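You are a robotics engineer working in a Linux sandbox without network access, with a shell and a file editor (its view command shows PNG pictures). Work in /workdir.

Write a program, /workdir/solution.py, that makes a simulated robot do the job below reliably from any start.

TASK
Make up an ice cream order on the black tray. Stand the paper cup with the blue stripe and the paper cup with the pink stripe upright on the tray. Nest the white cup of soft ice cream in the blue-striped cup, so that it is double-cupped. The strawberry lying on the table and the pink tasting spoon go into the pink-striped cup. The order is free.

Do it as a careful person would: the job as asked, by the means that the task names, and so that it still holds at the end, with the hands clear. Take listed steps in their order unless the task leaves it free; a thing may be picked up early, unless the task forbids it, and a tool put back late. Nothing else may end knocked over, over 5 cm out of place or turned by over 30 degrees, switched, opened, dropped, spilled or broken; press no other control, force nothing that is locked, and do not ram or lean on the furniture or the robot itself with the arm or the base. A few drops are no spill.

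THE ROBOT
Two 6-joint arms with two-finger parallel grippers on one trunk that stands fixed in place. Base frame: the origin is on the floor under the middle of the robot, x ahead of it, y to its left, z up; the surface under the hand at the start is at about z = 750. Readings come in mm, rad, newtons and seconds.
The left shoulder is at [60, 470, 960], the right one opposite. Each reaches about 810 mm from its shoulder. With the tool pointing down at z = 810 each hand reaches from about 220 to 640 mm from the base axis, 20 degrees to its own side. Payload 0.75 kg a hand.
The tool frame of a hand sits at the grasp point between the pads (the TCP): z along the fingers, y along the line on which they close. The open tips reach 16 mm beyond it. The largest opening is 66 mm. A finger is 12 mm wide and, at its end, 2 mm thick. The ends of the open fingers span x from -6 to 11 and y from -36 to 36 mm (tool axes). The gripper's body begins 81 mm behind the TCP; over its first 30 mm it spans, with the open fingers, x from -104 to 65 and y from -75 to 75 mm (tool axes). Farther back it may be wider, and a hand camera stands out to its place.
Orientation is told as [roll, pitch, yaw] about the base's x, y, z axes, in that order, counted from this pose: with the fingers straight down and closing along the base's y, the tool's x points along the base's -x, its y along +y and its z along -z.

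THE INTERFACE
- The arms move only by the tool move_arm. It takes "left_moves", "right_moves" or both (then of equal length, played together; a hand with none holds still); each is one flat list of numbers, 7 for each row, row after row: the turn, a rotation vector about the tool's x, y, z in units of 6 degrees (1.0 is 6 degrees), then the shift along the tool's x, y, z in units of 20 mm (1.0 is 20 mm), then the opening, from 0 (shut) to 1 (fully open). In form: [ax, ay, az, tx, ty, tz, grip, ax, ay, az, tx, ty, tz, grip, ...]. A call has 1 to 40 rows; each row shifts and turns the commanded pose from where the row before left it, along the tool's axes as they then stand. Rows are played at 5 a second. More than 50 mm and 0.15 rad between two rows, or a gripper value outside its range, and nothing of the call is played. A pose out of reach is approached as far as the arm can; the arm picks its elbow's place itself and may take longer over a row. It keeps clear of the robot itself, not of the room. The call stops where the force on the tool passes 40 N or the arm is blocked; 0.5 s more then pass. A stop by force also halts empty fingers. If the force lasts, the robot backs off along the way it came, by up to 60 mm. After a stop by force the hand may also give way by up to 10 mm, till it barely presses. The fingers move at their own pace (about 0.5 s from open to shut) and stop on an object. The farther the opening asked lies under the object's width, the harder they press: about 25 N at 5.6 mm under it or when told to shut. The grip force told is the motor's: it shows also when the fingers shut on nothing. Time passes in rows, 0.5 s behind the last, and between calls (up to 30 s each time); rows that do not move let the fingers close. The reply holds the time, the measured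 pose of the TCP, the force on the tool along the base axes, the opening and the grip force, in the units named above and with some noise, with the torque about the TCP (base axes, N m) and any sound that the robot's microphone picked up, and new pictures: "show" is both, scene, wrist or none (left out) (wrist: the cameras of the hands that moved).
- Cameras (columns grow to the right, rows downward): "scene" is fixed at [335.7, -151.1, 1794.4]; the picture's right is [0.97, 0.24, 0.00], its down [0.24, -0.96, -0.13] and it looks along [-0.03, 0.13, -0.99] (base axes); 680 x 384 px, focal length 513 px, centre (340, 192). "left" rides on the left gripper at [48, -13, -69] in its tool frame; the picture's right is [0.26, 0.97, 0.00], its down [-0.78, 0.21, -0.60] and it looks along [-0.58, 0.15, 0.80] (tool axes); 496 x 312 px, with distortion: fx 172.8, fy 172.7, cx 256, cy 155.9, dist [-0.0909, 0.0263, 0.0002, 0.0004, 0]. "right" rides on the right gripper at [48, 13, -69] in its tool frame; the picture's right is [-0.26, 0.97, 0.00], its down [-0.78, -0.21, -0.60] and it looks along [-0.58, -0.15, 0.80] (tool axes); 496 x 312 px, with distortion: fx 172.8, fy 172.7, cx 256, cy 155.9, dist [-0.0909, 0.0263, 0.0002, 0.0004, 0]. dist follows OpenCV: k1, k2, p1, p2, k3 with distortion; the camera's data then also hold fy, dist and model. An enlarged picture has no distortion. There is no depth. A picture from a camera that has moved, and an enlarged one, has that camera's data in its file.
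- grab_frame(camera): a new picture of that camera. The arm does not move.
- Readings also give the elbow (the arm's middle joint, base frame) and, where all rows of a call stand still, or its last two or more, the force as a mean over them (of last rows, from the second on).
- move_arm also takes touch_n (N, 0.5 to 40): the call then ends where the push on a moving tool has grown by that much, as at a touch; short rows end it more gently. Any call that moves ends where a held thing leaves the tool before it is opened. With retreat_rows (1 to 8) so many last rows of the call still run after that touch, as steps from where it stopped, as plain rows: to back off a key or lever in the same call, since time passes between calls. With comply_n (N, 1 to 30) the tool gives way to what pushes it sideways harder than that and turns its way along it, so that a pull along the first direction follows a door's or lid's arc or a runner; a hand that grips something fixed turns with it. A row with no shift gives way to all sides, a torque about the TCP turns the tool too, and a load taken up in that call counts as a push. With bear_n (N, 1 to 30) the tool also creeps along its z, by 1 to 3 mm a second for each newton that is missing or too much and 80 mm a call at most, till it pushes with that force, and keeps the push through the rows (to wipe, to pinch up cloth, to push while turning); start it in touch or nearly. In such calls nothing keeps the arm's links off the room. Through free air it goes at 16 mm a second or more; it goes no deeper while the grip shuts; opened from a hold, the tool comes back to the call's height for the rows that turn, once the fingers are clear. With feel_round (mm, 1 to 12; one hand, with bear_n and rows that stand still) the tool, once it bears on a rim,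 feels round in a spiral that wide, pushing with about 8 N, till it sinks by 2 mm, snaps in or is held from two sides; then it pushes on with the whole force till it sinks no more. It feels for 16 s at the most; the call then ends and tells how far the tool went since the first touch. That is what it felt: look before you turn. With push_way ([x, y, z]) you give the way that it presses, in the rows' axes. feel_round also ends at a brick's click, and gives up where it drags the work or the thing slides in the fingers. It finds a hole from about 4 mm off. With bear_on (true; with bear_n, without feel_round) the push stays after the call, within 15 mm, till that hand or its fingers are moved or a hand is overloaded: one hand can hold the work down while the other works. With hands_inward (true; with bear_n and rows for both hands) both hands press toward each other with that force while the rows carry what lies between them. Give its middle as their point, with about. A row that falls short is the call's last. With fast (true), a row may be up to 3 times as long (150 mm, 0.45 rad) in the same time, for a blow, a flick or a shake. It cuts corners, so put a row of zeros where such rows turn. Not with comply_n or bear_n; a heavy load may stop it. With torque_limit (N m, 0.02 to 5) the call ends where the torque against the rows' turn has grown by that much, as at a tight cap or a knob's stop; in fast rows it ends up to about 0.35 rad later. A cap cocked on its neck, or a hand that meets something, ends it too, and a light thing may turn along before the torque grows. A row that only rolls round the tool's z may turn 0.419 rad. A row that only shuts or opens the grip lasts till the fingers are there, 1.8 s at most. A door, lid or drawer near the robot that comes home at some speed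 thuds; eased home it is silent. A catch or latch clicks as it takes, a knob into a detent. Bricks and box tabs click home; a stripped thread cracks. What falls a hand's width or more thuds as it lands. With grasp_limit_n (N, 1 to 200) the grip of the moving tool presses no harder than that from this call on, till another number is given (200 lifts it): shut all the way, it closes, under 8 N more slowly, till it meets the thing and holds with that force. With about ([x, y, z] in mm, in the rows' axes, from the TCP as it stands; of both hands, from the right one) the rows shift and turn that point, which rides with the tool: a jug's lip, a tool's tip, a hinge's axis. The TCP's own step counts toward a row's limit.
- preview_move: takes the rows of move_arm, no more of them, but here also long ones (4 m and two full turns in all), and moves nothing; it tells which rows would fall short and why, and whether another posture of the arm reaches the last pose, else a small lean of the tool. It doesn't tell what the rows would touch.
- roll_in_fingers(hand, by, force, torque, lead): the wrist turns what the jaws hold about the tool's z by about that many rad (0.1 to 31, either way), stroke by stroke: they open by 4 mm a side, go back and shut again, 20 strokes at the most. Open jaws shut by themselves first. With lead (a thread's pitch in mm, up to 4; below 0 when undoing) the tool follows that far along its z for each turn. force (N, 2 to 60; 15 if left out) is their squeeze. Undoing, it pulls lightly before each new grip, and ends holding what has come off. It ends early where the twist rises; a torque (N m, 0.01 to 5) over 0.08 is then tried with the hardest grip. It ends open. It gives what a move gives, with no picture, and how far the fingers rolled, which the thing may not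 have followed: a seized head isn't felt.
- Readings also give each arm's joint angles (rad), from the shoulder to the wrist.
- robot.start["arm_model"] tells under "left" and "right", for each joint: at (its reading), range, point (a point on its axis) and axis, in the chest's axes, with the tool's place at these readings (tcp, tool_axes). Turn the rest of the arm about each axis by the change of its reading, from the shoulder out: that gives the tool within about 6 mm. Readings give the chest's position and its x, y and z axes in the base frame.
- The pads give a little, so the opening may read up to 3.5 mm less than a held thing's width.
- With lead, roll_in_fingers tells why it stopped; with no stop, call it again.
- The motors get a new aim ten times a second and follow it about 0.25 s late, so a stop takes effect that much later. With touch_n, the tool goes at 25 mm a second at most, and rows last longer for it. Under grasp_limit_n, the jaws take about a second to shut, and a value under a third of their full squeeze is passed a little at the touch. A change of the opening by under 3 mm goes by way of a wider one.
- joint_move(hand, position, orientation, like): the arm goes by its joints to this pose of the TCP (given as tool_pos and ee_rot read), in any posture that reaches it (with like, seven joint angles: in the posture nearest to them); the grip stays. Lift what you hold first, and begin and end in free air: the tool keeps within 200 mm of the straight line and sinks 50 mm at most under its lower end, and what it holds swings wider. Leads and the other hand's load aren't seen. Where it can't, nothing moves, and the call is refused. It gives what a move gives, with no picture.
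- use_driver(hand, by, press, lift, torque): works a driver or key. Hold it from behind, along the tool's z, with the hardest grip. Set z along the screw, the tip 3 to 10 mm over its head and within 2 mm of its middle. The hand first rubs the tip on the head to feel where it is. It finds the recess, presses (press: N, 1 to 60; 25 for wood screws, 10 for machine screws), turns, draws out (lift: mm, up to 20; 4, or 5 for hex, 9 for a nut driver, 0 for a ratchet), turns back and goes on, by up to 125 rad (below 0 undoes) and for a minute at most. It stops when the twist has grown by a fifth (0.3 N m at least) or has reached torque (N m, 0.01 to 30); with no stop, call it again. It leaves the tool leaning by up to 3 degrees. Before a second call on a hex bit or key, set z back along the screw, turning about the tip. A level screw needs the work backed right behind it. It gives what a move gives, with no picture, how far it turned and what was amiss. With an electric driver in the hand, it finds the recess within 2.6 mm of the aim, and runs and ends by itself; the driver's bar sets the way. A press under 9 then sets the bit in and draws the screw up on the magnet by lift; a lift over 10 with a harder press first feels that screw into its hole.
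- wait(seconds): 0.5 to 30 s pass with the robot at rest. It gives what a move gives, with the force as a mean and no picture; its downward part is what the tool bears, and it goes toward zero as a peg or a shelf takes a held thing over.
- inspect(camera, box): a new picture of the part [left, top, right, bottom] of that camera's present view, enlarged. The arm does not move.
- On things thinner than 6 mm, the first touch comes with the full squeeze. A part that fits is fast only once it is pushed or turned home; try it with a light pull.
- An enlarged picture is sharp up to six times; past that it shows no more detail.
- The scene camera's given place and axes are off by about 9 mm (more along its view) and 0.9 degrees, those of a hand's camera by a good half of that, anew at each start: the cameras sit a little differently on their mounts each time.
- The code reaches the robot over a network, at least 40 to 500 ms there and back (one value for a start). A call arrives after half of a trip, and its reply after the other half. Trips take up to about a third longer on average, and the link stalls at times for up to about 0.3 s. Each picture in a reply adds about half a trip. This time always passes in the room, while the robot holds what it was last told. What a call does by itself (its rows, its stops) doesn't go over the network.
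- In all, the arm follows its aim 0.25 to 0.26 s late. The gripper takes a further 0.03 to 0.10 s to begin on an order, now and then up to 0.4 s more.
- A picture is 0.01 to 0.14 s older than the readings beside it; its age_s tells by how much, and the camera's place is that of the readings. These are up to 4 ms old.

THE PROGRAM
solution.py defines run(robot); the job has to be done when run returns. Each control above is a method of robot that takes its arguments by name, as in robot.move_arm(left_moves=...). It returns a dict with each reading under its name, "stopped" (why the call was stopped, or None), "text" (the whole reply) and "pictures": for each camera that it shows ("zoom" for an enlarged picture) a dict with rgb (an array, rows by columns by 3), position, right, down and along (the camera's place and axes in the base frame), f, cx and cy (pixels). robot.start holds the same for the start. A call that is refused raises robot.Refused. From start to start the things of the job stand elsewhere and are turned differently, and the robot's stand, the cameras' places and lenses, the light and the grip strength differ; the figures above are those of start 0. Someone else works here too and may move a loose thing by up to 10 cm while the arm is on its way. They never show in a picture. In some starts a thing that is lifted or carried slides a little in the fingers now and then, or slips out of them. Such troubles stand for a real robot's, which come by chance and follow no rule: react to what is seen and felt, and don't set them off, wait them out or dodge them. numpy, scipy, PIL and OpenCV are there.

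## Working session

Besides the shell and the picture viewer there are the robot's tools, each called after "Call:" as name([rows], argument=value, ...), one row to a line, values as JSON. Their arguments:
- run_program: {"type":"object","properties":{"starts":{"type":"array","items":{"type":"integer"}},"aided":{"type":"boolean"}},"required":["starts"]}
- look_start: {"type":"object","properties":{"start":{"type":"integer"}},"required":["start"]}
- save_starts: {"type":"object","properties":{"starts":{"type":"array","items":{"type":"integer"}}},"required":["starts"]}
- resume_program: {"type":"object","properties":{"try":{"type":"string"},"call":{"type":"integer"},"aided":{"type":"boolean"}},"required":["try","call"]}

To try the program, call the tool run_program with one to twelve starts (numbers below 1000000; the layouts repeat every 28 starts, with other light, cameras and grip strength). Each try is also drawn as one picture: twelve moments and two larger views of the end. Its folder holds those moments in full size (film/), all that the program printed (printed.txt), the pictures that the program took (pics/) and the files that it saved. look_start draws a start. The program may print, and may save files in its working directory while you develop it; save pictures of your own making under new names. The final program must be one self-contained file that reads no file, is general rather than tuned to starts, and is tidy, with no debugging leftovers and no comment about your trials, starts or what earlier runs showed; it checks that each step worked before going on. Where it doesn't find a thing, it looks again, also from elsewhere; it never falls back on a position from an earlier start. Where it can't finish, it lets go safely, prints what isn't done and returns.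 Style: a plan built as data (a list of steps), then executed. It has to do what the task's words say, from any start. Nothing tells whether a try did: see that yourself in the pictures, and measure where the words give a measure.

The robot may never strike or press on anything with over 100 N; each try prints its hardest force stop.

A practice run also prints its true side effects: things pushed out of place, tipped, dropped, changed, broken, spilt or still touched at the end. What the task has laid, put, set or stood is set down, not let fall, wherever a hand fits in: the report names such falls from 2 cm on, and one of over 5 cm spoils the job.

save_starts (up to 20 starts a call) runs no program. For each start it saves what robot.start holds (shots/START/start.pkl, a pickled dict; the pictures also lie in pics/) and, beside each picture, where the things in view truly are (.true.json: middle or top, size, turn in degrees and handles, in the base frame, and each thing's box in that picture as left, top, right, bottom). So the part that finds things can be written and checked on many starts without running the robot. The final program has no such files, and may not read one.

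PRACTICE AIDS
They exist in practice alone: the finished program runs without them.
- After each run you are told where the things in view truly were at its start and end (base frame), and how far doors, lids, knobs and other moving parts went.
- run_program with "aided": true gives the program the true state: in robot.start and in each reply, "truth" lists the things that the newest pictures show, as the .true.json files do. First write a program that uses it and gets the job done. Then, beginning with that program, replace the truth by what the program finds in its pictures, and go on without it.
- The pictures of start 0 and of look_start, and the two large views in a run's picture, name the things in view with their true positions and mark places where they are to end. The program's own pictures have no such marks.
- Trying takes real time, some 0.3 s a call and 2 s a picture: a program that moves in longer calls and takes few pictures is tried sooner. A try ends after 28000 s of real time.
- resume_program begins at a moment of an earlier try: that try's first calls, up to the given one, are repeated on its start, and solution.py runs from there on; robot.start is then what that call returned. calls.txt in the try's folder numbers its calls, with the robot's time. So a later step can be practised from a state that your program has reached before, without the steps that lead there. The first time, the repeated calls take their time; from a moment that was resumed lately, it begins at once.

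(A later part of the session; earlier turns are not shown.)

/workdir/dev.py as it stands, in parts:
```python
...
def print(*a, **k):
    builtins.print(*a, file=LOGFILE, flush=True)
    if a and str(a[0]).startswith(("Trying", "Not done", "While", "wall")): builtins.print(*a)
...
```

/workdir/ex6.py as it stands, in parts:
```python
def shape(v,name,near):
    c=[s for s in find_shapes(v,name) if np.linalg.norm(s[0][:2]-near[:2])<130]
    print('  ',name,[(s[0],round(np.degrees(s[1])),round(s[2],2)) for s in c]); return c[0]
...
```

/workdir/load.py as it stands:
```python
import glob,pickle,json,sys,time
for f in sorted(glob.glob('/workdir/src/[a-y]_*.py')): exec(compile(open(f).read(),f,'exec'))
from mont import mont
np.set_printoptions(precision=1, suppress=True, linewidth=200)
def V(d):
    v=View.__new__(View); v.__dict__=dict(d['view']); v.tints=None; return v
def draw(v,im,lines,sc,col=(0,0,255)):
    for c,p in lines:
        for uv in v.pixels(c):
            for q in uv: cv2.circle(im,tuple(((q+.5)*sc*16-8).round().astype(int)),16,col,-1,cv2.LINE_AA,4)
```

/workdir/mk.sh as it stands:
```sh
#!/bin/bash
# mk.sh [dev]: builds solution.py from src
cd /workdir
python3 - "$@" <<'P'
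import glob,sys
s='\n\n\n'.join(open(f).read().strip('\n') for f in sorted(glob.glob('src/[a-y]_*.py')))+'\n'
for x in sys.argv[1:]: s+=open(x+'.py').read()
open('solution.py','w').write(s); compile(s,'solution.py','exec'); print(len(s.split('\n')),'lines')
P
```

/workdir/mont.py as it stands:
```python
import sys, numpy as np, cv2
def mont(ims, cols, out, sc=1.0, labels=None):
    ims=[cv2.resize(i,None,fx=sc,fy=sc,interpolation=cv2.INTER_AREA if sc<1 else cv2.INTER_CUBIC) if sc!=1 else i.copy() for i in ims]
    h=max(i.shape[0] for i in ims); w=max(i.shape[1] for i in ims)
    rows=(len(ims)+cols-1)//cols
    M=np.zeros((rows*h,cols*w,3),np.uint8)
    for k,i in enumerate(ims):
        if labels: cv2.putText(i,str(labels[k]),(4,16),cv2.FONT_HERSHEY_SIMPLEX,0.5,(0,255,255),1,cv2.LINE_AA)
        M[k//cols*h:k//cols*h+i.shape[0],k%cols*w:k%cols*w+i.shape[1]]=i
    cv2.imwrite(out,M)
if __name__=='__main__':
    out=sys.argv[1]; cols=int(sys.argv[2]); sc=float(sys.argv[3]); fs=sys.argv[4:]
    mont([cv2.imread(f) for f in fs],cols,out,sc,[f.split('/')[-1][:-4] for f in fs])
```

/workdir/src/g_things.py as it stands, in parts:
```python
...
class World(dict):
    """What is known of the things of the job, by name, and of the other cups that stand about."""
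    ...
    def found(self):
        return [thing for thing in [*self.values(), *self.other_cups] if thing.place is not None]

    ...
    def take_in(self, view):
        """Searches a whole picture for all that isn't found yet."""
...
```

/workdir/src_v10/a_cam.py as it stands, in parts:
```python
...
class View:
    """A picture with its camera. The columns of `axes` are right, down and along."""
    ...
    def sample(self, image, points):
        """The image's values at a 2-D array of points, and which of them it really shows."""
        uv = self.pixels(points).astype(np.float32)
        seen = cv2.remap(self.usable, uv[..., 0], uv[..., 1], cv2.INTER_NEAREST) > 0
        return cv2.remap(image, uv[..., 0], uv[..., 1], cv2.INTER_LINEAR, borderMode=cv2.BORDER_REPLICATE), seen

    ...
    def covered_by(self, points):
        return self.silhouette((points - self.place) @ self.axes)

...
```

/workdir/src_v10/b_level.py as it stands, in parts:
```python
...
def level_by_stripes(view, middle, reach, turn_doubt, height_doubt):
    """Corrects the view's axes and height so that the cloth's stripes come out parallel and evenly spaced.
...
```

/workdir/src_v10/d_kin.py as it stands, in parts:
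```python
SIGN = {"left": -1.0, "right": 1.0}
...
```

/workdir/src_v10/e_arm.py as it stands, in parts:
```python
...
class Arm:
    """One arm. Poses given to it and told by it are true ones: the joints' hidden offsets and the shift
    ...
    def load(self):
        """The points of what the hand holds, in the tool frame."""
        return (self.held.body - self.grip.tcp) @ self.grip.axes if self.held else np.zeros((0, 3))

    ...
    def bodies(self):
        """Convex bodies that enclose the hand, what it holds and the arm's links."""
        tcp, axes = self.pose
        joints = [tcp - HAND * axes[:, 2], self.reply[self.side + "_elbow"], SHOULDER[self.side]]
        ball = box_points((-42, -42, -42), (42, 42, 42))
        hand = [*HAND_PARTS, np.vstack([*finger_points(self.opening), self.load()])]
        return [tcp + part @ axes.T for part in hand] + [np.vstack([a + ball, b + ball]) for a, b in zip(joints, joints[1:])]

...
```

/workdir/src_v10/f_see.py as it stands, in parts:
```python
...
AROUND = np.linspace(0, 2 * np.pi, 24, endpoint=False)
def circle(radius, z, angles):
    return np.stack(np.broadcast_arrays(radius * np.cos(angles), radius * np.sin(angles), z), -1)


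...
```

Call:
save_starts(starts=[30000,30001,30002,30003,30004,30005,30006,30007,30008,30009,30010,30011,30012,30013,30014,30015,30016,30017,30018,30019])

```text
shots/30000: start.pkl, pics/000_scene.true.json, pics/000_right.true.json, pics/000_left.true.json
shots/30001: start.pkl, pics/000_scene.true.json, pics/000_right.true.json, pics/000_left.true.json
shots/30002: start.pkl, pics/000_scene.true.json, pics/000_right.true.json, pics/000_left.true.json
shots/30003: start.pkl, pics/000_scene.true.json, pics/000_right.true.json, pics/000_left.true.json
shots/30004: start.pkl, pics/000_scene.true.json, pics/000_right.true.json, pics/000_left.true.json
shots/30005: start.pkl, pics/000_scene.true.json, pics/000_right.true.json, pics/000_left.true.json
shots/30006: start.pkl, pics/000_scene.true.json, pics/000_right.true.json, pics/000_left.true.json
shots/30007: start.pkl, pics/000_scene.true.json, pics/000_right.true.json, pics/000_left.true.json
shots/30008: start.pkl, pics/000_scene.true.json, pics/000_right.true.json, pics/000_left.true.json
shots/30009: start.pkl, pics/000_scene.true.json, pics/000_right.true.json, pics/000_left.true.json
shots/30010: start.pkl, pics/000_scene.true.json, pics/000_right.true.json, pics/000_left.true.json
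shots/30011: start.pkl, pics/000_scene.true.json, pics/000_right.true.json, pics/000_left.true.json
shots/30012: start.pkl, pics/000_scene.true.json, pics/000_right.true.json, pics/000_left.true.json
shots/30013: start.pkl, pics/000_scene.true.json, pics/000_right.true.json, pics/000_left.true.json
shots/30014: start.pkl, pics/000_scene.true.json, pics/000_right.true.json, pics/000_left.true.json
shots/30015: start.pkl, pics/000_scene.true.json, pics/000_right.true.json, pics/000_left.true.json
shots/30016: start.pkl, pics/000_scene.true.json, pics/000_right.true.json, pics/000_left.true.json
shots/30017: start.pkl, pics/000_scene.true.json, pics/000_right.true.json, pics/000_left.true.json
shots/30018: start.pkl, pics/000_scene.true.json, pics/000_right.true.json, pics/000_left.true.json
shots/30019: start.pkl, pics/000_scene.true.json, pics/000_right.true.json, pics/000_left.true.json
```

Call:
save_starts(starts=[30020,30021,30022,30023,30024,30025,30026,30027,30028,30029,30030,30031,30032,30033,30034,30035,30036,30037,30038,30039])

```text
shots/30020: start.pkl, pics/000_scene.true.json, pics/000_right.true.json, pics/000_left.true.json
shots/30021: start.pkl, pics/000_scene.true.json, pics/000_right.true.json, pics/000_left.true.json
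shots/30022: start.pkl, pics/000_scene.true.json, pics/000_right.true.json, pics/000_left.true.json
shots/30023: start.pkl, pics/000_scene.true.json, pics/000_right.true.json, pics/000_left.true.json
shots/30024: start.pkl, pics/000_scene.true.json, pics/000_right.true.json, pics/000_left.true.json
shots/30025: start.pkl, pics/000_scene.true.json, pics/000_right.true.json, pics/000_left.true.json
shots/30026: start.pkl, pics/000_scene.true.json, pics/000_right.true.json, pics/000_left.true.json
shots/30027: start.pkl, pics/000_scene.true.json, pics/000_right.true.json, pics/000_left.true.json
shots/30028: start.pkl, pics/000_scene.true.json, pics/000_right.true.json, pics/000_left.true.json
shots/30029: start.pkl, pics/000_scene.true.json, pics/000_right.true.json, pics/000_left.true.json
shots/30030: start.pkl, pics/000_scene.true.json, pics/000_right.true.json, pics/000_left.true.json
shots/30031: start.pkl, pics/000_scene.true.json, pics/000_right.true.json, pics/000_left.true.json
shots/30032: start.pkl, pics/000_scene.true.json, pics/000_right.true.json, pics/000_left.true.json
shots/30033: start.pkl, pics/000_scene.true.json, pics/000_right.true.json, pics/000_left.true.json
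shots/30034: start.pkl, pics/000_scene.true.json, pics/000_right.true.json, pics/000_left.true.json
shots/30035: start.pkl, pics/000_scene.true.json, pics/000_right.true.json, pics/000_left.true.json
shots/30036: start.pkl, pics/000_scene.true.json, pics/000_right.true.json, pics/000_left.true.json
shots/30037: start.pkl, pics/000_scene.true.json, pics/000_right.true.json, pics/000_left.true.json
shots/30038: start.pkl, pics/000_scene.true.json, pics/000_right.true.json, pics/000_left.true.json
shots/30039: start.pkl, pics/000_scene.true.json, pics/000_right.true.json, pics/000_left.true.json
```

```bash
cd /workdir; cat > t7.py <<'E'
from load import *
N={'blue striped paper cup':'blue','pink striped paper cup':'pink','small white ice cream cup':'white','strawberry':'strawberry','serving tray':'tray','tasting spoon':'spoon'}
class R: pass
for k in range(30000+int(sys.argv[1]),30040,2):
    st=pickle.load(open(f'shots/{k}/start.pkl','rb')); R.start=st
    T=json.load(open(f'shots/{k}/pics/000_scene.true.json'))['things']
    v=View(st['pictures']['scene'])
    for s in SIGN:
        for b in Arm(R,s).bodies(): v.usable[v.covered_by(b)]=0
    off=level_by_stripes(v,np.array([500.0, 0]), np.array([350, 600]), 0.015, 10)
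    w=World(); w.take_in(v); msg=[]
    for t in w.found():
        if t.name=='table': continue
        n=min(T,key=lambda x:np.linalg.norm(np.array(x['centre'][:2])-t.place[:2])); d=np.linalg.norm(np.array(n['centre'][:2])-t.place[:2])
        want={'cup':'paper cup','white cup':'white ice','tray':'tray','spoon':'spoon','strawberry':'strawb','pink cup':'pink str','blue cup':'blue str'}[t.name]
        if d>28 or want not in n['name'] or t.fallen or t.name=='spoon' and t.place[0]>500: msg.append(f"WRONG {t.name} {t.place[:2].round()} {t.fallen} near {n['name']} {d:.0f}")
    for x in T:
        if x['name'] in N and abs(x['centre'][1])<(380 if x['name']=='tasting spoon' else 500):
            c=np.array(x['centre'],float); vis=v.sample(v.usable,(c+circle(45,0.,AROUND))[None])[1].mean()
            if vis>0.95 and not any(np.linalg.norm(t.place[:2]-c[:2])<28 for t in w.found()): msg.append('MISS '+N[x['name']])
    print(k,'sat %.2f'%(v.rgb[...,1]>=248).mean(),'mean %.0f'%v.rgb.mean(),'NOT LEVELLED'*(off is None),*msg,flush=True)
E
time (OMP_NUM_THREADS=1 python3 t7.py 0 >o0.txt 2>&1 &  OMP_NUM_THREADS=1 python3 t7.py 1 > o1.txt 2>&1; wait); sort o0.txt o1.txt
```

```text
30000 sat 0.00 mean 104  WRONG cup [506. 535.] False near strawberry 427 WRONG cup [616. 536.] False near strawberry 435
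30001 sat 0.01 mean 100  WRONG cup [565. 529.] False near strawberry 303 WRONG cup [456. 529.] False near strawberry 296
30002 sat 0.01 mean 107  WRONG cup [613. 586.] False near strawberry 366 WRONG cup [504. 586.] False near pink striped paper cup 377
30003 sat 0.00 mean 125  WRONG cup [552. 538.] False near strawberry 358 WRONG cup [662. 538.] False near strawberry 336
30004 sat 0.01 mean 116 
30005 sat 0.02 mean 123  WRONG cup [624. 588.] False near tasting spoon 135 WRONG cup [391. -79.] False near small white ice cream cup 10
30006 sat 0.01 mean 106 
30007 sat 0.01 mean 107 
30008 sat 0.00 mean 109  WRONG cup [615. 581.] False near strawberry 376 WRONG cup [505. 581.] False near strawberry 381
30009 sat 0.00 mean 77  WRONG cup [502. 590.] False near strawberry 347 WRONG cup [612. 590.] False near strawberry 339
30010 sat 0.00 mean 109 
30011 sat 0.02 mean 146 
30012 sat 0.00 mean 98  WRONG cup [566. 546.] False near tasting spoon 144 WRONG cup [456. 546.] False near tasting spoon 183
30013 sat 0.02 mean 118 
30014 sat 0.00 mean 118  WRONG cup [621. 588.] False near pink striped paper cup 397 WRONG cup [511. 587.] False near pink striped paper cup 356
30015 sat 0.02 mean 118  WRONG cup [617. 585.] False near tasting spoon 132
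30016 sat 0.00 mean 107  WRONG cup [460. 531.] False near strawberry 366 WRONG cup [569. 532.] False near strawberry 376
30017 sat 0.00 mean 110  WRONG cup [510. 599.] False near pink striped paper cup 345 WRONG cup [619. 600.] False near pink striped paper cup 390
30018 sat 0.01 mean 113 
30019 sat 0.00 mean 107  WRONG cup [444. 539.] False near pink striped paper cup 359 WRONG cup [554. 539.] False near pink striped paper cup 404
30020 sat 0.01 mean 113  WRONG cup [559. 531.] False near tasting spoon 128 WRONG cup [450. 531.] False near tasting spoon 176
30021 sat 0.00 mean 97  WRONG cup [446. 530.] False near pink striped paper cup 286 WRONG cup [555. 530.] False near strawberry 314
30022 sat 0.02 mean 120 
30023 sat 0.01 mean 123  WRONG cup [660. 541.] False near pink striped paper cup 380
30024 sat 0.01 mean 108  WRONG cup [625. 539.] False near pink striped paper cup 346 WRONG cup [516. 539.] False near pink striped paper cup 299
30025 sat 0.02 mean 125  WRONG cup [548. 539.] False near pink striped paper cup 331 WRONG cup [658. 539.] False near strawberry 351
30026 sat 0.02 mean 110  WRONG cup [511. 538.] False near strawberry 314 WRONG cup [621. 538.] False near strawberry 325
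30027 sat 0.01 mean 109 
30028 sat 0.00 mean 96  WRONG cup [501. 536.] False near strawberry 428 WRONG cup [611. 535.] False near strawberry 433
30029 sat 0.01 mean 115  WRONG cup [568. 541.] False near paper cup 113
30030 sat 0.02 mean 128  WRONG cup [609. 594.] False near strawberry 375 WRONG cup [499. 594.] False near pink striped paper cup 385
30031 sat 0.01 mean 106  WRONG cup [551. 546.] False near strawberry 366 WRONG cup [662. 547.] False near strawberry 346
30032 sat 0.06 mean 148  WRONG cup [499. 584.] False near strawberry 406
30033 sat 0.00 mean 108 
30034 sat 0.02 mean 109 
30035 sat 0.02 mean 118  WRONG cup [618. 392.] False near pink striped paper cup 346 WRONG cup [623. 492.] False near pink striped paper cup 437 WRONG cup [508. 392.] False near pink striped paper cup 305 WRONG cup [514. 492.] False near pink striped paper cup 404
30036 sat 0.04 mean 138 
30037 sat 0.00 mean 113  WRONG cup [505. 590.] False near strawberry 346
30038 sat 0.00 mean 107 
30039 sat 0.02 mean 116 
real	0m50.405s
user	1m35.554s
sys	0m1.538s
```

```bash
cd /workdir; ./mk.sh; cp solution.py clean_v11.py; rm -rf src_v11; cp -r src src_v11; OMP_NUM_THREADS=1 timeout 100 python3 kin.py 0 3
```

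```text
1956 lines
0 OK  3s rows 709 looks 35 steps 5 high 107 
1 OK  9s rows 645 looks 36 steps 5 high 120 
2 OK  3s rows 677 looks 44 steps 5 high 107 
```

Call:
run_program(starts=[700030,30005,800001,800030,800059,800088,800117,800146,800175,800204,800233,800262])

```text
start 700030: the program ran to its end; ended at 360 s after 219 calls; force stops 0; side effects: none; picture: runs/067_start700030/film.png
truly, at the start (base frame, mm): blue striped paper cup middle [277.0, 23.0, 786.0], turned 98.0 degrees; serving tray middle [544.0, 45.0, 758.0], turned 93.0 degrees; small white ice cream cup middle [373.0, -123.0, 804.0], turned 119.0 degrees; pink striped paper cup middle [477.0, 257.0, 786.0], turned -18.0 degrees; strawberry middle [676.0, 197.0, 765.0], turned 136.0 degrees; tasting spoon middle [278.0, 189.0, 752.0], turned 80.0 degrees; marker pen middle [500.0, -170.0, 759.0], turned -85.0 degrees; tasting spoon middle [621.0, 553.0, 752.0], turned -89.0 degrees
truly, at the end (base frame, mm): blue striped paper cup middle [473.0, 39.0, 790.0], turned 104.0 degrees; serving tray middle [544.0, 45.0, 758.0], turned 93.0 degrees; small white ice cream cup middle [473.0, 39.0, 834.0], turned 65.0 degrees; pink striped paper cup middle [578.0, 71.0, 790.0], turned 38.0 degrees; strawberry middle [580.0, 74.0, 775.0], turned 169.0 degrees; tasting spoon middle [585.0, 47.0, 809.0], turned 136.0 degrees; sundae bowl middle [290.0, -520.0, 773.0], turned -90.0 degrees; sundae bowl middle [290.0, -655.0, 773.0], turned -90.0 degrees; kitchen scale tare button middle [464.0, -595.0, 769.0], slid to -0.0 (shut 0.0, open 2.0); dial middle [480.0, -720.0, 798.0], turned to 0.0 degrees (shut 0.0, open 355.0); kitchen scale middle [550.0, -540.0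, 759.0], turned -90.0 degrees; paper cup middle [505.0, 690.0, 786.0], turned -40.0 degrees; kitchen timer middle [480.0, -720.0, 767.0], turned -90.0 degrees; measuring jug middle [320.0, -860.0, 822.0], turned -70.0 degrees; tasting spoon middle [621.0, 553.0, 752.0], turned -89.0 degrees; data lead plug middle [606.0, -402.0, 753.0], turned -140.0 degrees
truly, parts that move: kitchen scale tare button slides from 0 (shut) to 2 (open) mm: -0 at the start, -0 to -0 on the way, -0 at the end; dial turns from 0 (shut) to 355 (open) degrees: 0 at the start, 0 to 0 on the way, 0 at the end

start 30005: the program ran to its end; ended at 396 s after 211 calls; force stops 0; side effects: none; picture: runs/067_start30005/film.png
truly, at the start (base frame, mm): blue striped paper cup middle [267.0, -94.0, 786.0], turned 31.0 degrees; serving tray middle [596.0, -36.0, 758.0], turned -99.0 degrees; small white ice cream cup middle [381.0, -78.0, 804.0], turned -139.0 degrees; pink striped paper cup middle [378.0, 265.0, 786.0], turned -86.0 degrees; strawberry middle [577.0, 183.0, 765.0], turned 175.0 degrees; tasting spoon middle [279.0, 30.0, 752.0], turned 29.0 degrees; marker pen middle [500.0, -270.0, 759.0], turned -85.0 degrees; data lead plug middle [578.0, -315.0, 753.0], turned -165.0 degrees; tasting spoon middle [621.0, 453.0, 752.0], turned -89.0 degrees; tasting spoon middle [657.0, 445.0, 752.0], turned -85.0 degrees
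truly, at the end (base frame, mm): blue striped paper cup middle [642.0, -66.0, 790.0], turned -55.0 degrees; serving tray middle [598.0, -35.0, 758.0], turned -99.0 degrees; small white ice cream cup middle [642.0, -66.0, 831.0], turned -90.0 degrees; pink striped paper cup middle [528.0, 7.0, 790.0], turned 21.0 degrees; strawberry middle [527.0, 13.0, 773.0], turned -3.0 degrees; tasting spoon middle [520.0, -12.0, 807.0], turned 13.0 degrees; sundae bowl middle [290.0, -620.0, 773.0], turned -90.0 degrees; paper cup middle [505.0, 590.0, 786.0], turned -40.0 degrees; sundae bowl middle [290.0, -755.0, 773.0], turned -90.0 degrees; kitchen scale tare button middle [464.0, -695.0, 769.0], slid to -0.0 (shut 0.0, open 2.0); paper cup middle [510.0, 690.0, 786.0], turned -90.0 degrees; kitchen scale middle [550.0, -640.0, 759.0], turned -90.0 degrees; marker pen middle [500.0, -270.0, 759.0], turned -85.0 degrees; green striped paper cup middle [615.0, 590.0, 786.0], turned 160.0 degrees; data lead plug middle [606.0, -502.0, 753.0], turned -140.0 degrees; dial middle [480.0, -820.0, 798.0], turned to 0.0 degrees (shut 0.0, open 355.0)
truly, parts that move: kitchen scale tare button slides from 0 (shut) to 2 (open) mm: -0 at the start, -0 to -0 on the way, -0 at the end; dial turns from 0 (shut) to 355 (open) degrees: 0 at the start, 0 to 0 on the way, 0 at the end

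start 800001: the program ran to its end; ended at 322 s after 190 calls; force stops 0; side effects: none; picture: runs/067_start800001/film.png
truly, at the start (base frame, mm): blue striped paper cup middle [246.0, -141.0, 786.0], turned -137.0 degrees; serving tray middle [526.0, -87.0, 758.0], turned 36.0 degrees; small white ice cream cup middle [312.0, -272.0, 804.0], turned -38.0 degrees; pink striped paper cup middle [373.0, 159.0, 786.0], turned -81.0 degrees; strawberry middle [493.0, 235.0, 765.0], turned 159.0 degrees; tasting spoon middle [287.0, 104.0, 752.0], turned 83.0 degrees; marker pen middle [450.0, -320.0, 759.0], turned -85.0 degrees; data lead plug middle [528.0, -365.0, 753.0], turned -165.0 degrees
truly, at the end (base frame, mm): blue striped paper cup middle [540.0, -162.0, 790.0], turned 141.0 degrees; serving tray middle [527.0, -88.0, 758.0], turned 36.0 degrees; small white ice cream cup middle [540.0, -162.0, 834.0], turned 45.0 degrees; pink striped paper cup middle [483.0, -25.0, 790.0], turned -31.0 degrees; strawberry middle [484.0, -21.0, 773.0], turned -133.0 degrees; tasting spoon middle [504.0, -31.0, 809.0], turned -141.0 degrees; paper cup middle [455.0, 540.0, 786.0], turned -40.0 degrees; sundae bowl middle [240.0, -670.0, 773.0], turned -90.0 degrees; paper cup middle [460.0, 640.0, 786.0], turned -90.0 degrees; green striped paper cup middle [565.0, 540.0, 786.0], turned 160.0 degrees; marker pen middle [450.0, -320.0, 759.0], turned -85.0 degrees; kitchen scale tare button middle [414.0, -745.0, 769.0], slid to -0.0 (shut 0.0, open 2.0); data lead plug middle [556.0, -552.0, 753.0], turned -140.0 degrees; kitchen scale middle [500.0, -690.0, 759.0], turned -90.0 degrees; data lead plug middle [528.0, -365.0, 753.0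], turned -165.0 degrees; paper cup middle [570.0, 640.0, 786.0], turned 110.0 degrees
truly, parts that move: kitchen scale tare button slides from 0 (shut) to 2 (open) mm: -0 at the start, -0 to -0 on the way, -0 at the end

start 800030: the program ran to its end; ended at 357 s after 179 calls; force stops 0; side effects: none; picture: runs/067_start800030/film.png
truly, at the start (base frame, mm): blue striped paper cup middle [359.0, 33.0, 786.0], turned 151.0 degrees; serving tray middle [559.0, -21.0, 758.0], turned -76.0 degrees; small white ice cream cup middle [305.0, -209.0, 804.0], turned -140.0 degrees; pink striped paper cup middle [441.0, 214.0, 786.0], turned 99.0 degrees; strawberry middle [660.0, 223.0, 765.0], turned 178.0 degrees; tasting spoon middle [240.0, 46.0, 752.0], turned -163.0 degrees; marker pen middle [500.0, -270.0, 759.0], turned -85.0 degrees; data lead plug middle [578.0, -315.0, 753.0], turned -165.0 degrees
truly, at the end (base frame, mm): blue striped paper cup middle [494.0, -65.0, 790.0], turned 130.0 degrees; serving tray middle [559.0, -21.0, 758.0], turned -76.0 degrees; small white ice cream cup middle [494.0, -65.0, 834.0], turned -70.0 degrees; pink striped paper cup middle [587.0, 15.0, 790.0], turned 7.0 degrees; strawberry middle [577.0, 16.0, 771.0], turned 59.0 degrees; tasting spoon middle [609.0, 4.0, 810.0], turned 138.0 degrees; sundae bowl middle [290.0, -620.0, 773.0], turned -90.0 degrees; paper cup middle [505.0, 590.0, 786.0], turned -40.0 degrees; sundae bowl middle [290.0, -755.0, 773.0], turned -90.0 degrees; kitchen scale tare button middle [464.0, -695.0, 769.0], slid to -0.0 (shut 0.0, open 2.0); paper cup middle [510.0, 690.0, 786.0], turned -90.0 degrees; kitchen scale middle [550.0, -640.0,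 759.0], turned -90.0 degrees; green striped paper cup middle [615.0, 590.0, 786.0], turned 160.0 degrees; marker pen middle [500.0, -270.0, 759.0], turned -85.0 degrees; data lead plug middle [606.0, -502.0, 753.0], turned -140.0 degrees; dial middle [480.0, -820.0, 798.0], turned to 0.0 degrees (shut 0.0, open 355.0)
truly, parts that move: kitchen scale tare button slides from 0 (shut) to 2 (open) mm: -0 at the start, -0 to -0 on the way, -0 at the end; dial turns from 0 (shut) to 355 (open) degrees: 0 at the start, 0 to 0 on the way, 0 at the end

start 800059: the program ran to its end; ended at 309 s after 181 calls; force stops 0; side effects: none; picture: runs/067_start800059/film.png
truly, at the start (base frame, mm): blue striped paper cup middle [290.0, -203.0, 786.0], turned 135.0 degrees; serving tray middle [615.0, -126.0, 758.0], turned 107.0 degrees; small white ice cream cup middle [440.0, -367.0, 804.0], turned -127.0 degrees; pink striped paper cup middle [497.0, 72.0, 786.0], turned 30.0 degrees; strawberry middle [676.0, 202.0, 765.0], turned 59.0 degrees; tasting spoon middle [302.0, 119.0, 752.0], turned -158.0 degrees; marker pen middle [550.0, -320.0, 759.0], turned -85.0 degrees
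truly, at the end (base frame, mm): blue striped paper cup middle [542.0, -150.0, 790.0], turned 92.0 degrees; serving tray middle [615.0, -126.0, 758.0], turned 107.0 degrees; small white ice cream cup middle [542.0, -150.0, 833.0], turned -153.0 degrees; pink striped paper cup middle [655.0, -139.0, 790.0], turned 13.0 degrees; strawberry middle [646.0, -141.0, 771.0], turned -51.0 degrees; tasting spoon middle [651.0, -127.0, 805.0], turned -34.0 degrees; sundae bowl middle [340.0, -670.0, 773.0], turned -90.0 degrees; paper cup middle [555.0, 540.0, 786.0], turned -40.0 degrees; paper cup middle [560.0, 640.0, 786.0], turned -90.0 degrees; sundae bowl middle [340.0, -805.0, 773.0], turned -90.0 degrees; marker pen middle [550.0, -320.0, 759.0], turned -85.0 degrees

start 800088: the program ran to its end; ended at 345 s after 191 calls; force stops 0; side effects: none; picture: runs/067_start800088/film.png
truly, at the start (base frame, mm): blue striped paper cup middle [238.0, -40.0, 786.0], turned -2.0 degrees; serving tray middle [498.0, 0.0, 758.0], turned -84.0 degrees; small white ice cream cup middle [327.0, -262.0, 804.0], turned 100.0 degrees; pink striped paper cup middle [384.0, 194.0, 786.0], turned -103.0 degrees; strawberry middle [677.0, 219.0, 765.0], turned -159.0 degrees; tasting spoon middle [246.0, 86.0, 752.0], turned -174.0 degrees; marker pen middle [500.0, -270.0, 759.0], turned -85.0 degrees; data lead plug middle [578.0, -315.0, 753.0], turned -165.0 degrees
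truly, at the end (base frame, mm): serving tray middle [498.0, -1.0, 758.0], turned -84.0 degrees; small white ice cream cup middle [435.0, -40.0, 833.0], turned -170.0 degrees; pink striped paper cup middle [544.0, 38.0, 790.0], turned 166.0 degrees; strawberry middle [545.0, 39.0, 773.0], turned -157.0 degrees; tasting spoon middle [545.0, 50.0, 803.0], turned -55.0 degrees; sundae bowl middle [290.0, -620.0, 773.0], turned -90.0 degrees; paper cup middle [505.0, 590.0, 786.0], turned -40.0 degrees; kitchen scale tare button middle [464.0, -695.0, 769.0], slid to -0.0 (shut 0.0, open 2.0); sundae bowl middle [290.0, -755.0, 773.0], turned -90.0 degrees; paper cup middle [510.0, 690.0, 786.0], turned -90.0 degrees; kitchen scale middle [550.0, -640.0, 759.0], turned -90.0 degrees; marker pen middle [500.0, -270.0, 759.0], turned -85.0 degrees; green striped paper cup middle [615.0, 590.0, 786.0], turned 160.0 degrees; data lead plug middle [606.0, -502.0, 753.0], turned -140.0 degrees; tasting spoon middle [621.0, 453.0, 752.0], turned -89.0 degrees; data lead plug middle [578.0, -315.0, 753.0], turned -165.0 degrees
truly, parts that move: kitchen scale tare button slides from 0 (shut) to 2 (open) mm: -0 at the start, -0 to -0 on the way, -0 at the end; dial turns from 0 (shut) to 355 (open) degrees: 0 at the start, 0 to 0 on the way, 0 at the end

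start 800117: the program ran to its end; ended at 372 s after 199 calls; force stops 0; side effects: none; picture: runs/067_start800117/film.png
truly, at the start (base frame, mm): blue striped paper cup middle [267.0, -94.0, 786.0], turned 31.0 degrees; serving tray middle [596.0, -36.0, 758.0], turned -99.0 degrees; small white ice cream cup middle [381.0, -78.0, 804.0], turned -139.0 degrees; pink striped paper cup middle [378.0, 265.0, 786.0], turned -86.0 degrees; strawberry middle [577.0, 183.0, 765.0], turned 175.0 degrees; tasting spoon middle [279.0, 30.0, 752.0], turned 29.0 degrees; marker pen middle [500.0, -270.0, 759.0], turned -85.0 degrees; data lead plug middle [578.0, -315.0, 753.0], turned -165.0 degrees
truly, at the end (base frame, mm): blue striped paper cup middle [627.0, -57.0, 790.0], turned -61.0 degrees; serving tray middle [596.0, -36.0, 758.0], turned -99.0 degrees; small white ice cream cup middle [627.0, -57.0, 834.0], turned -120.0 degrees; pink striped paper cup middle [523.0, 1.0, 790.0], turned 34.0 degrees; strawberry middle [522.0, 6.0, 773.0], turned -11.0 degrees; tasting spoon middle [546.0, -6.0, 811.0], turned -150.0 degrees; sundae bowl middle [290.0, -620.0, 773.0], turned -90.0 degrees; kitchen scale tare button middle [464.0, -695.0, 769.0], slid to -0.0 (shut 0.0, open 2.0); sundae bowl middle [290.0, -755.0, 773.0], turned -90.0 degrees; kitchen scale middle [550.0, -640.0, 759.0], turned -90.0 degrees; marker pen middle [500.0, -270.0, 759.0], turned -85.0 degrees; green striped paper cup middle [615.0, 590.0, 786.0], turned 160.0 degrees; data lead plug middle [606.0, -502.0, 753.0], turned -140.0 degrees; tasting spoon middle [621.0, 453.0, 752.0], turned -89.0 degrees; dial middle [480.0, -820.0, 798.0], turned to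 0.0 degrees (shut 0.0, open 355.0); data lead plug middle [578.0, -315.0, 753.0], turned -165.0 degrees
truly, parts that move: kitchen scale tare button slides from 0 (shut) to 2 (open) mm: -0 at the start, -0 to -0 on the way, -0 at the end; dial turns from 0 (shut) to 355 (open) degrees: 0 at the start, 0 to 0 on the way, 0 at the end

start 800146: the program ran to its end; ended at 369 s after 209 calls; force stops 0; side effects: none; picture: runs/067_start800146/film.png
truly, at the start (base frame, mm): blue striped paper cup middle [262.0, -158.0, 786.0], turned 128.0 degrees; serving tray middle [542.0, -90.0, 758.0], turned 111.0 degrees; small white ice cream cup middle [269.0, -284.0, 804.0], turned -53.0 degrees; pink striped paper cup middle [456.0, 175.0, 786.0], turned -103.0 degrees; strawberry middle [596.0, 146.0, 765.0], turned 152.0 degrees; tasting spoon middle [302.0, -45.0, 752.0], turned -19.0 degrees; marker pen middle [450.0, -320.0, 759.0], turned -85.0 degrees; data lead plug middle [528.0, -365.0, 753.0], turned -165.0 degrees
truly, at the end (base frame, mm): blue striped paper cup middle [459.0, -95.0, 790.0], turned -72.0 degrees; serving tray middle [542.0, -90.0, 758.0], turned 111.0 degrees; small white ice cream cup middle [459.0, -95.0, 834.0], turned -103.0 degrees; pink striped paper cup middle [583.0, -100.0, 790.0], turned -171.0 degrees; strawberry middle [575.0, -103.0, 779.0], turned 98.0 degrees; tasting spoon middle [595.0, -110.0, 805.0], turned 88.0 degrees; paper cup middle [455.0, 540.0, 786.0], turned -40.0 degrees; sundae bowl middle [240.0, -670.0, 773.0], turned -90.0 degrees; paper cup middle [460.0, 640.0, 786.0], turned -90.0 degrees; marker pen middle [450.0, -320.0, 759.0], turned -85.0 degrees; green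 striped paper cup middle [565.0, 540.0, 786.0], turned 160.0 degrees; kitchen scale tare button middle [414.0, -745.0, 769.0], slid to -0.0 (shut 0.0, open 2.0); data lead plug middle [556.0, -552.0, 753.0], turned -140.0 degrees; data lead plug middle [528.0, -365.0, 753.0], turned -165.0 degrees; kitchen scale middle [500.0, -690.0, 759.0], turned -90.0 degrees; paper cup middle [570.0, 640.0, 786.0], turned 110.0 degrees
truly, parts that move: kitchen scale tare button slides from 0 (shut) to 2 (open) mm: -0 at the start, -0 to -0 on the way, -0 at the end

start 800175: the program ran to its end; ended at 369 s after 184 calls; force stops 0; side effects: none; picture: runs/067_start800175/film.png
truly, at the start (base frame, mm): blue striped paper cup middle [271.0, -243.0, 786.0], turned -57.0 degrees; serving tray middle [516.0, -155.0, 758.0], turned -180.0 degrees; small white ice cream cup middle [328.0, -355.0, 804.0], turned 173.0 degrees; pink striped paper cup middle [441.0, 95.0, 786.0], turned -112.0 degrees; strawberry middle [653.0, -137.0, 765.0], turned -127.0 degrees; tasting spoon middle [294.0, -45.0, 752.0], turned 71.0 degrees; marker pen middle [500.0, -470.0, 759.0], turned -85.0 degrees; data lead plug middle [578.0, -515.0, 753.0], turned -165.0 degrees; tasting spoon middle [621.0, 253.0, 752.0], turned -89.0 degrees; paper cup middle [505.0, 390.0, 786.0], turned -40.0 degrees; tasting spoon middle [657.0, 245.0, 752.0], turned -85.0 degrees
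truly, at the end (base frame, mm): blue striped paper cup middle [513.0, -228.0, 790.0], turned 42.0 degrees; serving tray middle [516.0, -155.0, 758.0], turned -179.0 degrees; small white ice cream cup middle [513.0, -228.0, 833.0], turned 123.0 degrees; pink striped paper cup middle [516.0, -80.0, 790.0], turned -107.0 degrees; strawberry middle [518.0, -79.0, 776.0], turned -146.0 degrees; tasting spoon middle [516.0, -55.0, 810.0], turned -79.0 degrees; paper cup middle [510.0, 490.0, 786.0], turned -90.0 degrees; paper cup middle [505.0, 390.0, 786.0], turned -40.0 degrees; marker pen middle [500.0, -470.0, 759.0], turned -85.0 degrees; data lead plug middle [578.0, -515.0, 753.0], turned -165.0 degrees; paper cup middle [620.0, 490.0, 786.0], turned 110.0 degrees; green striped paper cup middle [615.0, 390.0, 786.0], turned 160.0 degrees; sundae bowl middle [290.0, -820.0, 773.0], turned -90.0 degrees

start 800204: the program ran to its end; ended at 328 s after 175 calls; force stops 0; side effects: none; picture: runs/067_start800204/film.png
truly, at the start (base frame, mm): blue striped paper cup middle [240.0, -22.0, 786.0], turned 58.0 degrees; serving tray middle [588.0, -58.0, 758.0], turned -61.0 degrees; small white ice cream cup middle [290.0, -248.0, 804.0], turned -37.0 degrees; pink striped paper cup middle [378.0, 73.0, 786.0], turned -1.0 degrees; strawberry middle [579.0, 207.0, 765.0], turned -76.0 degrees; tasting spoon middle [259.0, 127.0, 752.0], turned -55.0 degrees; marker pen middle [500.0, -270.0, 759.0], turned -85.0 degrees
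truly, at the end (base frame, mm): blue striped paper cup middle [511.0, -68.0, 790.0], turned -54.0 degrees; serving tray middle [588.0, -58.0, 758.0], turned -61.0 degrees; small white ice cream cup middle [511.0, -68.0, 833.0], turned 52.0 degrees; pink striped paper cup middle [629.0, -63.0, 790.0], turned -54.0 degrees; strawberry middle [636.0, -68.0, 807.0], turned 179.0 degrees; tasting spoon middle [614.0, -64.0, 803.0], turned -6.0 degrees; sundae bowl middle [290.0, -620.0, 773.0], turned -90.0 degrees; paper cup middle [505.0, 590.0, 786.0], turned -40.0 degrees; kitchen scale tare button middle [464.0, -695.0, 769.0], slid to -0.0 (shut 0.0, open 2.0); sundae bowl middle [290.0, -755.0, 773.0], turned -90.0 degrees; paper cup middle [510.0, 690.0, 786.0], turned -90.0 degrees; kitchen scale middle [550.0, -640.0, 759.0], turned -90.0 degrees; marker pen middle [500.0, -270.0, 759.0], turned -85.0 degrees; green striped paper cup middle [615.0, 590.0, 786.0], turned 160.0 degrees; data lead plug middle [606.0, -502.0, 753.0], turned -140.0 degrees; tasting spoon middle [621.0, 453.0, 752.0], turned -89.0 degrees
truly, parts that move: kitchen scale tare button slides from 0 (shut) to 2 (open) mm: -0 at the start, -0 to -0 on the way, -0 at the end; dial turns from 0 (shut) to 355 (open) degrees: 0 at the start, 0 to 0 on the way, 0 at the end

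start 800233: the program ran to its end; ended at 368 s after 193 calls; force stops 0; side effects: none; picture: runs/067_start800233/film.png
truly, at the start (base frame, mm): blue striped paper cup middle [267.0, -168.0, 786.0], turned -24.0 degrees; serving tray middle [473.0, 42.0, 758.0], turned -1.0 degrees; small white ice cream cup middle [304.0, -275.0, 804.0], turned 123.0 degrees; pink striped paper cup middle [328.0, 184.0, 786.0], turned -155.0 degrees; strawberry middle [582.0, 252.0, 765.0], turned 56.0 degrees; tasting spoon middle [349.0, -69.0, 752.0], turned 92.0 degrees; marker pen middle [500.0, -270.0, 759.0], turned -85.0 degrees; data lead plug middle [578.0, -315.0, 753.0], turned -165.0 degrees
truly, at the end (base frame, mm): blue striped paper cup middle [472.0, -32.0, 790.0], turned -164.0 degrees; serving tray middle [473.0, 42.0, 758.0], turned -1.0 degrees; small white ice cream cup middle [472.0, -32.0, 833.0], turned -146.0 degrees; pink striped paper cup middle [473.0, 108.0, 790.0], turned -171.0 degrees; strawberry middle [471.0, 102.0, 773.0], turned 6.0 degrees; tasting spoon middle [494.0, 121.0, 810.0], turned 163.0 degrees; sundae bowl middle [290.0, -620.0, 773.0], turned -90.0 degrees; paper cup middle [505.0, 590.0, 786.0], turned -40.0 degrees; sundae bowl middle [290.0, -755.0, 773.0], turned -90.0 degrees; kitchen scale tare button middle [464.0, -695.0, 769.0], slid to -0.0 (shut 0.0, open 2.0); paper cup middle [510.0, 690.0, 786.0], turned -90.0 degrees; kitchen scale middle [550.0, -640.0, 759.0], turned -90.0 degrees; marker pen middle [500.0, -270.0, 759.0], turned -85.0 degrees; green striped paper cup middle [615.0, 590.0, 786.0], turned 160.0 degrees; data lead plug middle [606.0, -502.0, 753.0], turned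 -140.0 degrees; dial middle [480.0, -820.0, 798.0], turned to 0.0 degrees (shut 0.0, open 355.0)
truly, parts that move: kitchen scale tare button slides from 0 (shut) to 2 (open) mm: -0 at the start, -0 to -0 on the way, -0 at the end; dial turns from 0 (shut) to 355 (open) degrees: 0 at the start, 0 to 0 on the way, 0 at the end
Trying again: the spoon didn't end up where it should.

start 800262: the program ran to its end; ended at 370 s after 211 calls; force stops 0; side effects: none; picture: runs/067_start800262/film.png
truly, at the start (base frame, mm): blue striped paper cup middle [418.0, 136.0, 786.0], turned -98.0 degrees; serving tray middle [613.0, 86.0, 758.0], turned -96.0 degrees; small white ice cream cup middle [419.0, -88.0, 804.0], turned 8.0 degrees; pink striped paper cup middle [402.0, 335.0, 786.0], turned 43.0 degrees; strawberry middle [685.0, 242.0, 765.0], turned 110.0 degrees; tasting spoon middle [271.0, 47.0, 752.0], turned 92.0 degrees; marker pen middle [500.0, -170.0, 759.0], turned -85.0 degrees; data lead plug middle [578.0, -215.0, 753.0], turned -165.0 degrees
truly, at the end (base frame, mm): blue striped paper cup middle [542.0, 96.0, 790.0], turned -161.0 degrees; serving tray middle [613.0, 86.0, 758.0], turned -96.0 degrees; small white ice cream cup middle [542.0, 96.0, 833.0], turned 11.0 degrees; pink striped paper cup middle [648.0, 105.0, 790.0], turned 157.0 degrees; strawberry middle [646.0, 103.0, 775.0], turned 128.0 degrees; tasting spoon middle [671.0, 101.0, 808.0], turned 124.0 degrees; sundae bowl middle [290.0, -520.0, 773.0], turned -90.0 degrees; sundae bowl middle [290.0, -655.0, 773.0], turned -90.0 degrees; kitchen scale tare button middle [464.0, -595.0, 769.0], slid to -0.0 (shut 0.0, open 2.0);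 dial middle [480.0, -720.0, 798.0], turned to 0.0 degrees (shut 0.0, open 355.0); kitchen scale middle [550.0, -540.0, 759.0], turned -90.0 degrees; paper cup middle [505.0, 690.0, 786.0], turned -40.0 degrees; kitchen timer middle [480.0, -720.0, 767.0], turned -90.0 degrees; measuring jug middle [320.0, -860.0, 822.0], turned -70.0 degrees; data lead plug middle [606.0, -402.0, 753.0], turned -140.0 degrees; tasting spoon middle [621.0, 553.0, 752.0], turned -89.0 degrees
truly, parts that move: kitchen scale tare button slides from 0 (shut) to 2 (open) mm: -0 at the start, -0 to -0 on the way, -0 at the end; dial turns from 0 (shut) to 355 (open) degrees: 0 at the start, 0 to 0 on the way, 0 at the end
```

```bash
cd /workdir; python3 - <<'E'
import cv2,glob,numpy as np
rows=[]
for s in (800088,800204):
    r=f'runs/067_start{s}/'
    film=cv2.imread(r+'film.png')[600:1000,:640]
    z=sorted(glob.glob(r+'pics/*_zoom.png'))[-1]; h=sorted(glob.glob(r+'pics/*_right.png'))[-1]; l=sorted(glob.glob(r+'pics/*_left.png'))[-2]
    fit=lambda p:(lambda im:cv2.resize(im,(int(im.shape[1]*400/im.shape[0]),400)))(cv2.imread(p))
    row=np.hstack([fit(z),fit(h),fit(l)]); rows.append(cv2.resize(row,(1800,int(400*1800/row.shape[1]))))
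cv2.imwrite('t.png',np.vstack(rows))
E
```

```text
(no output)
```

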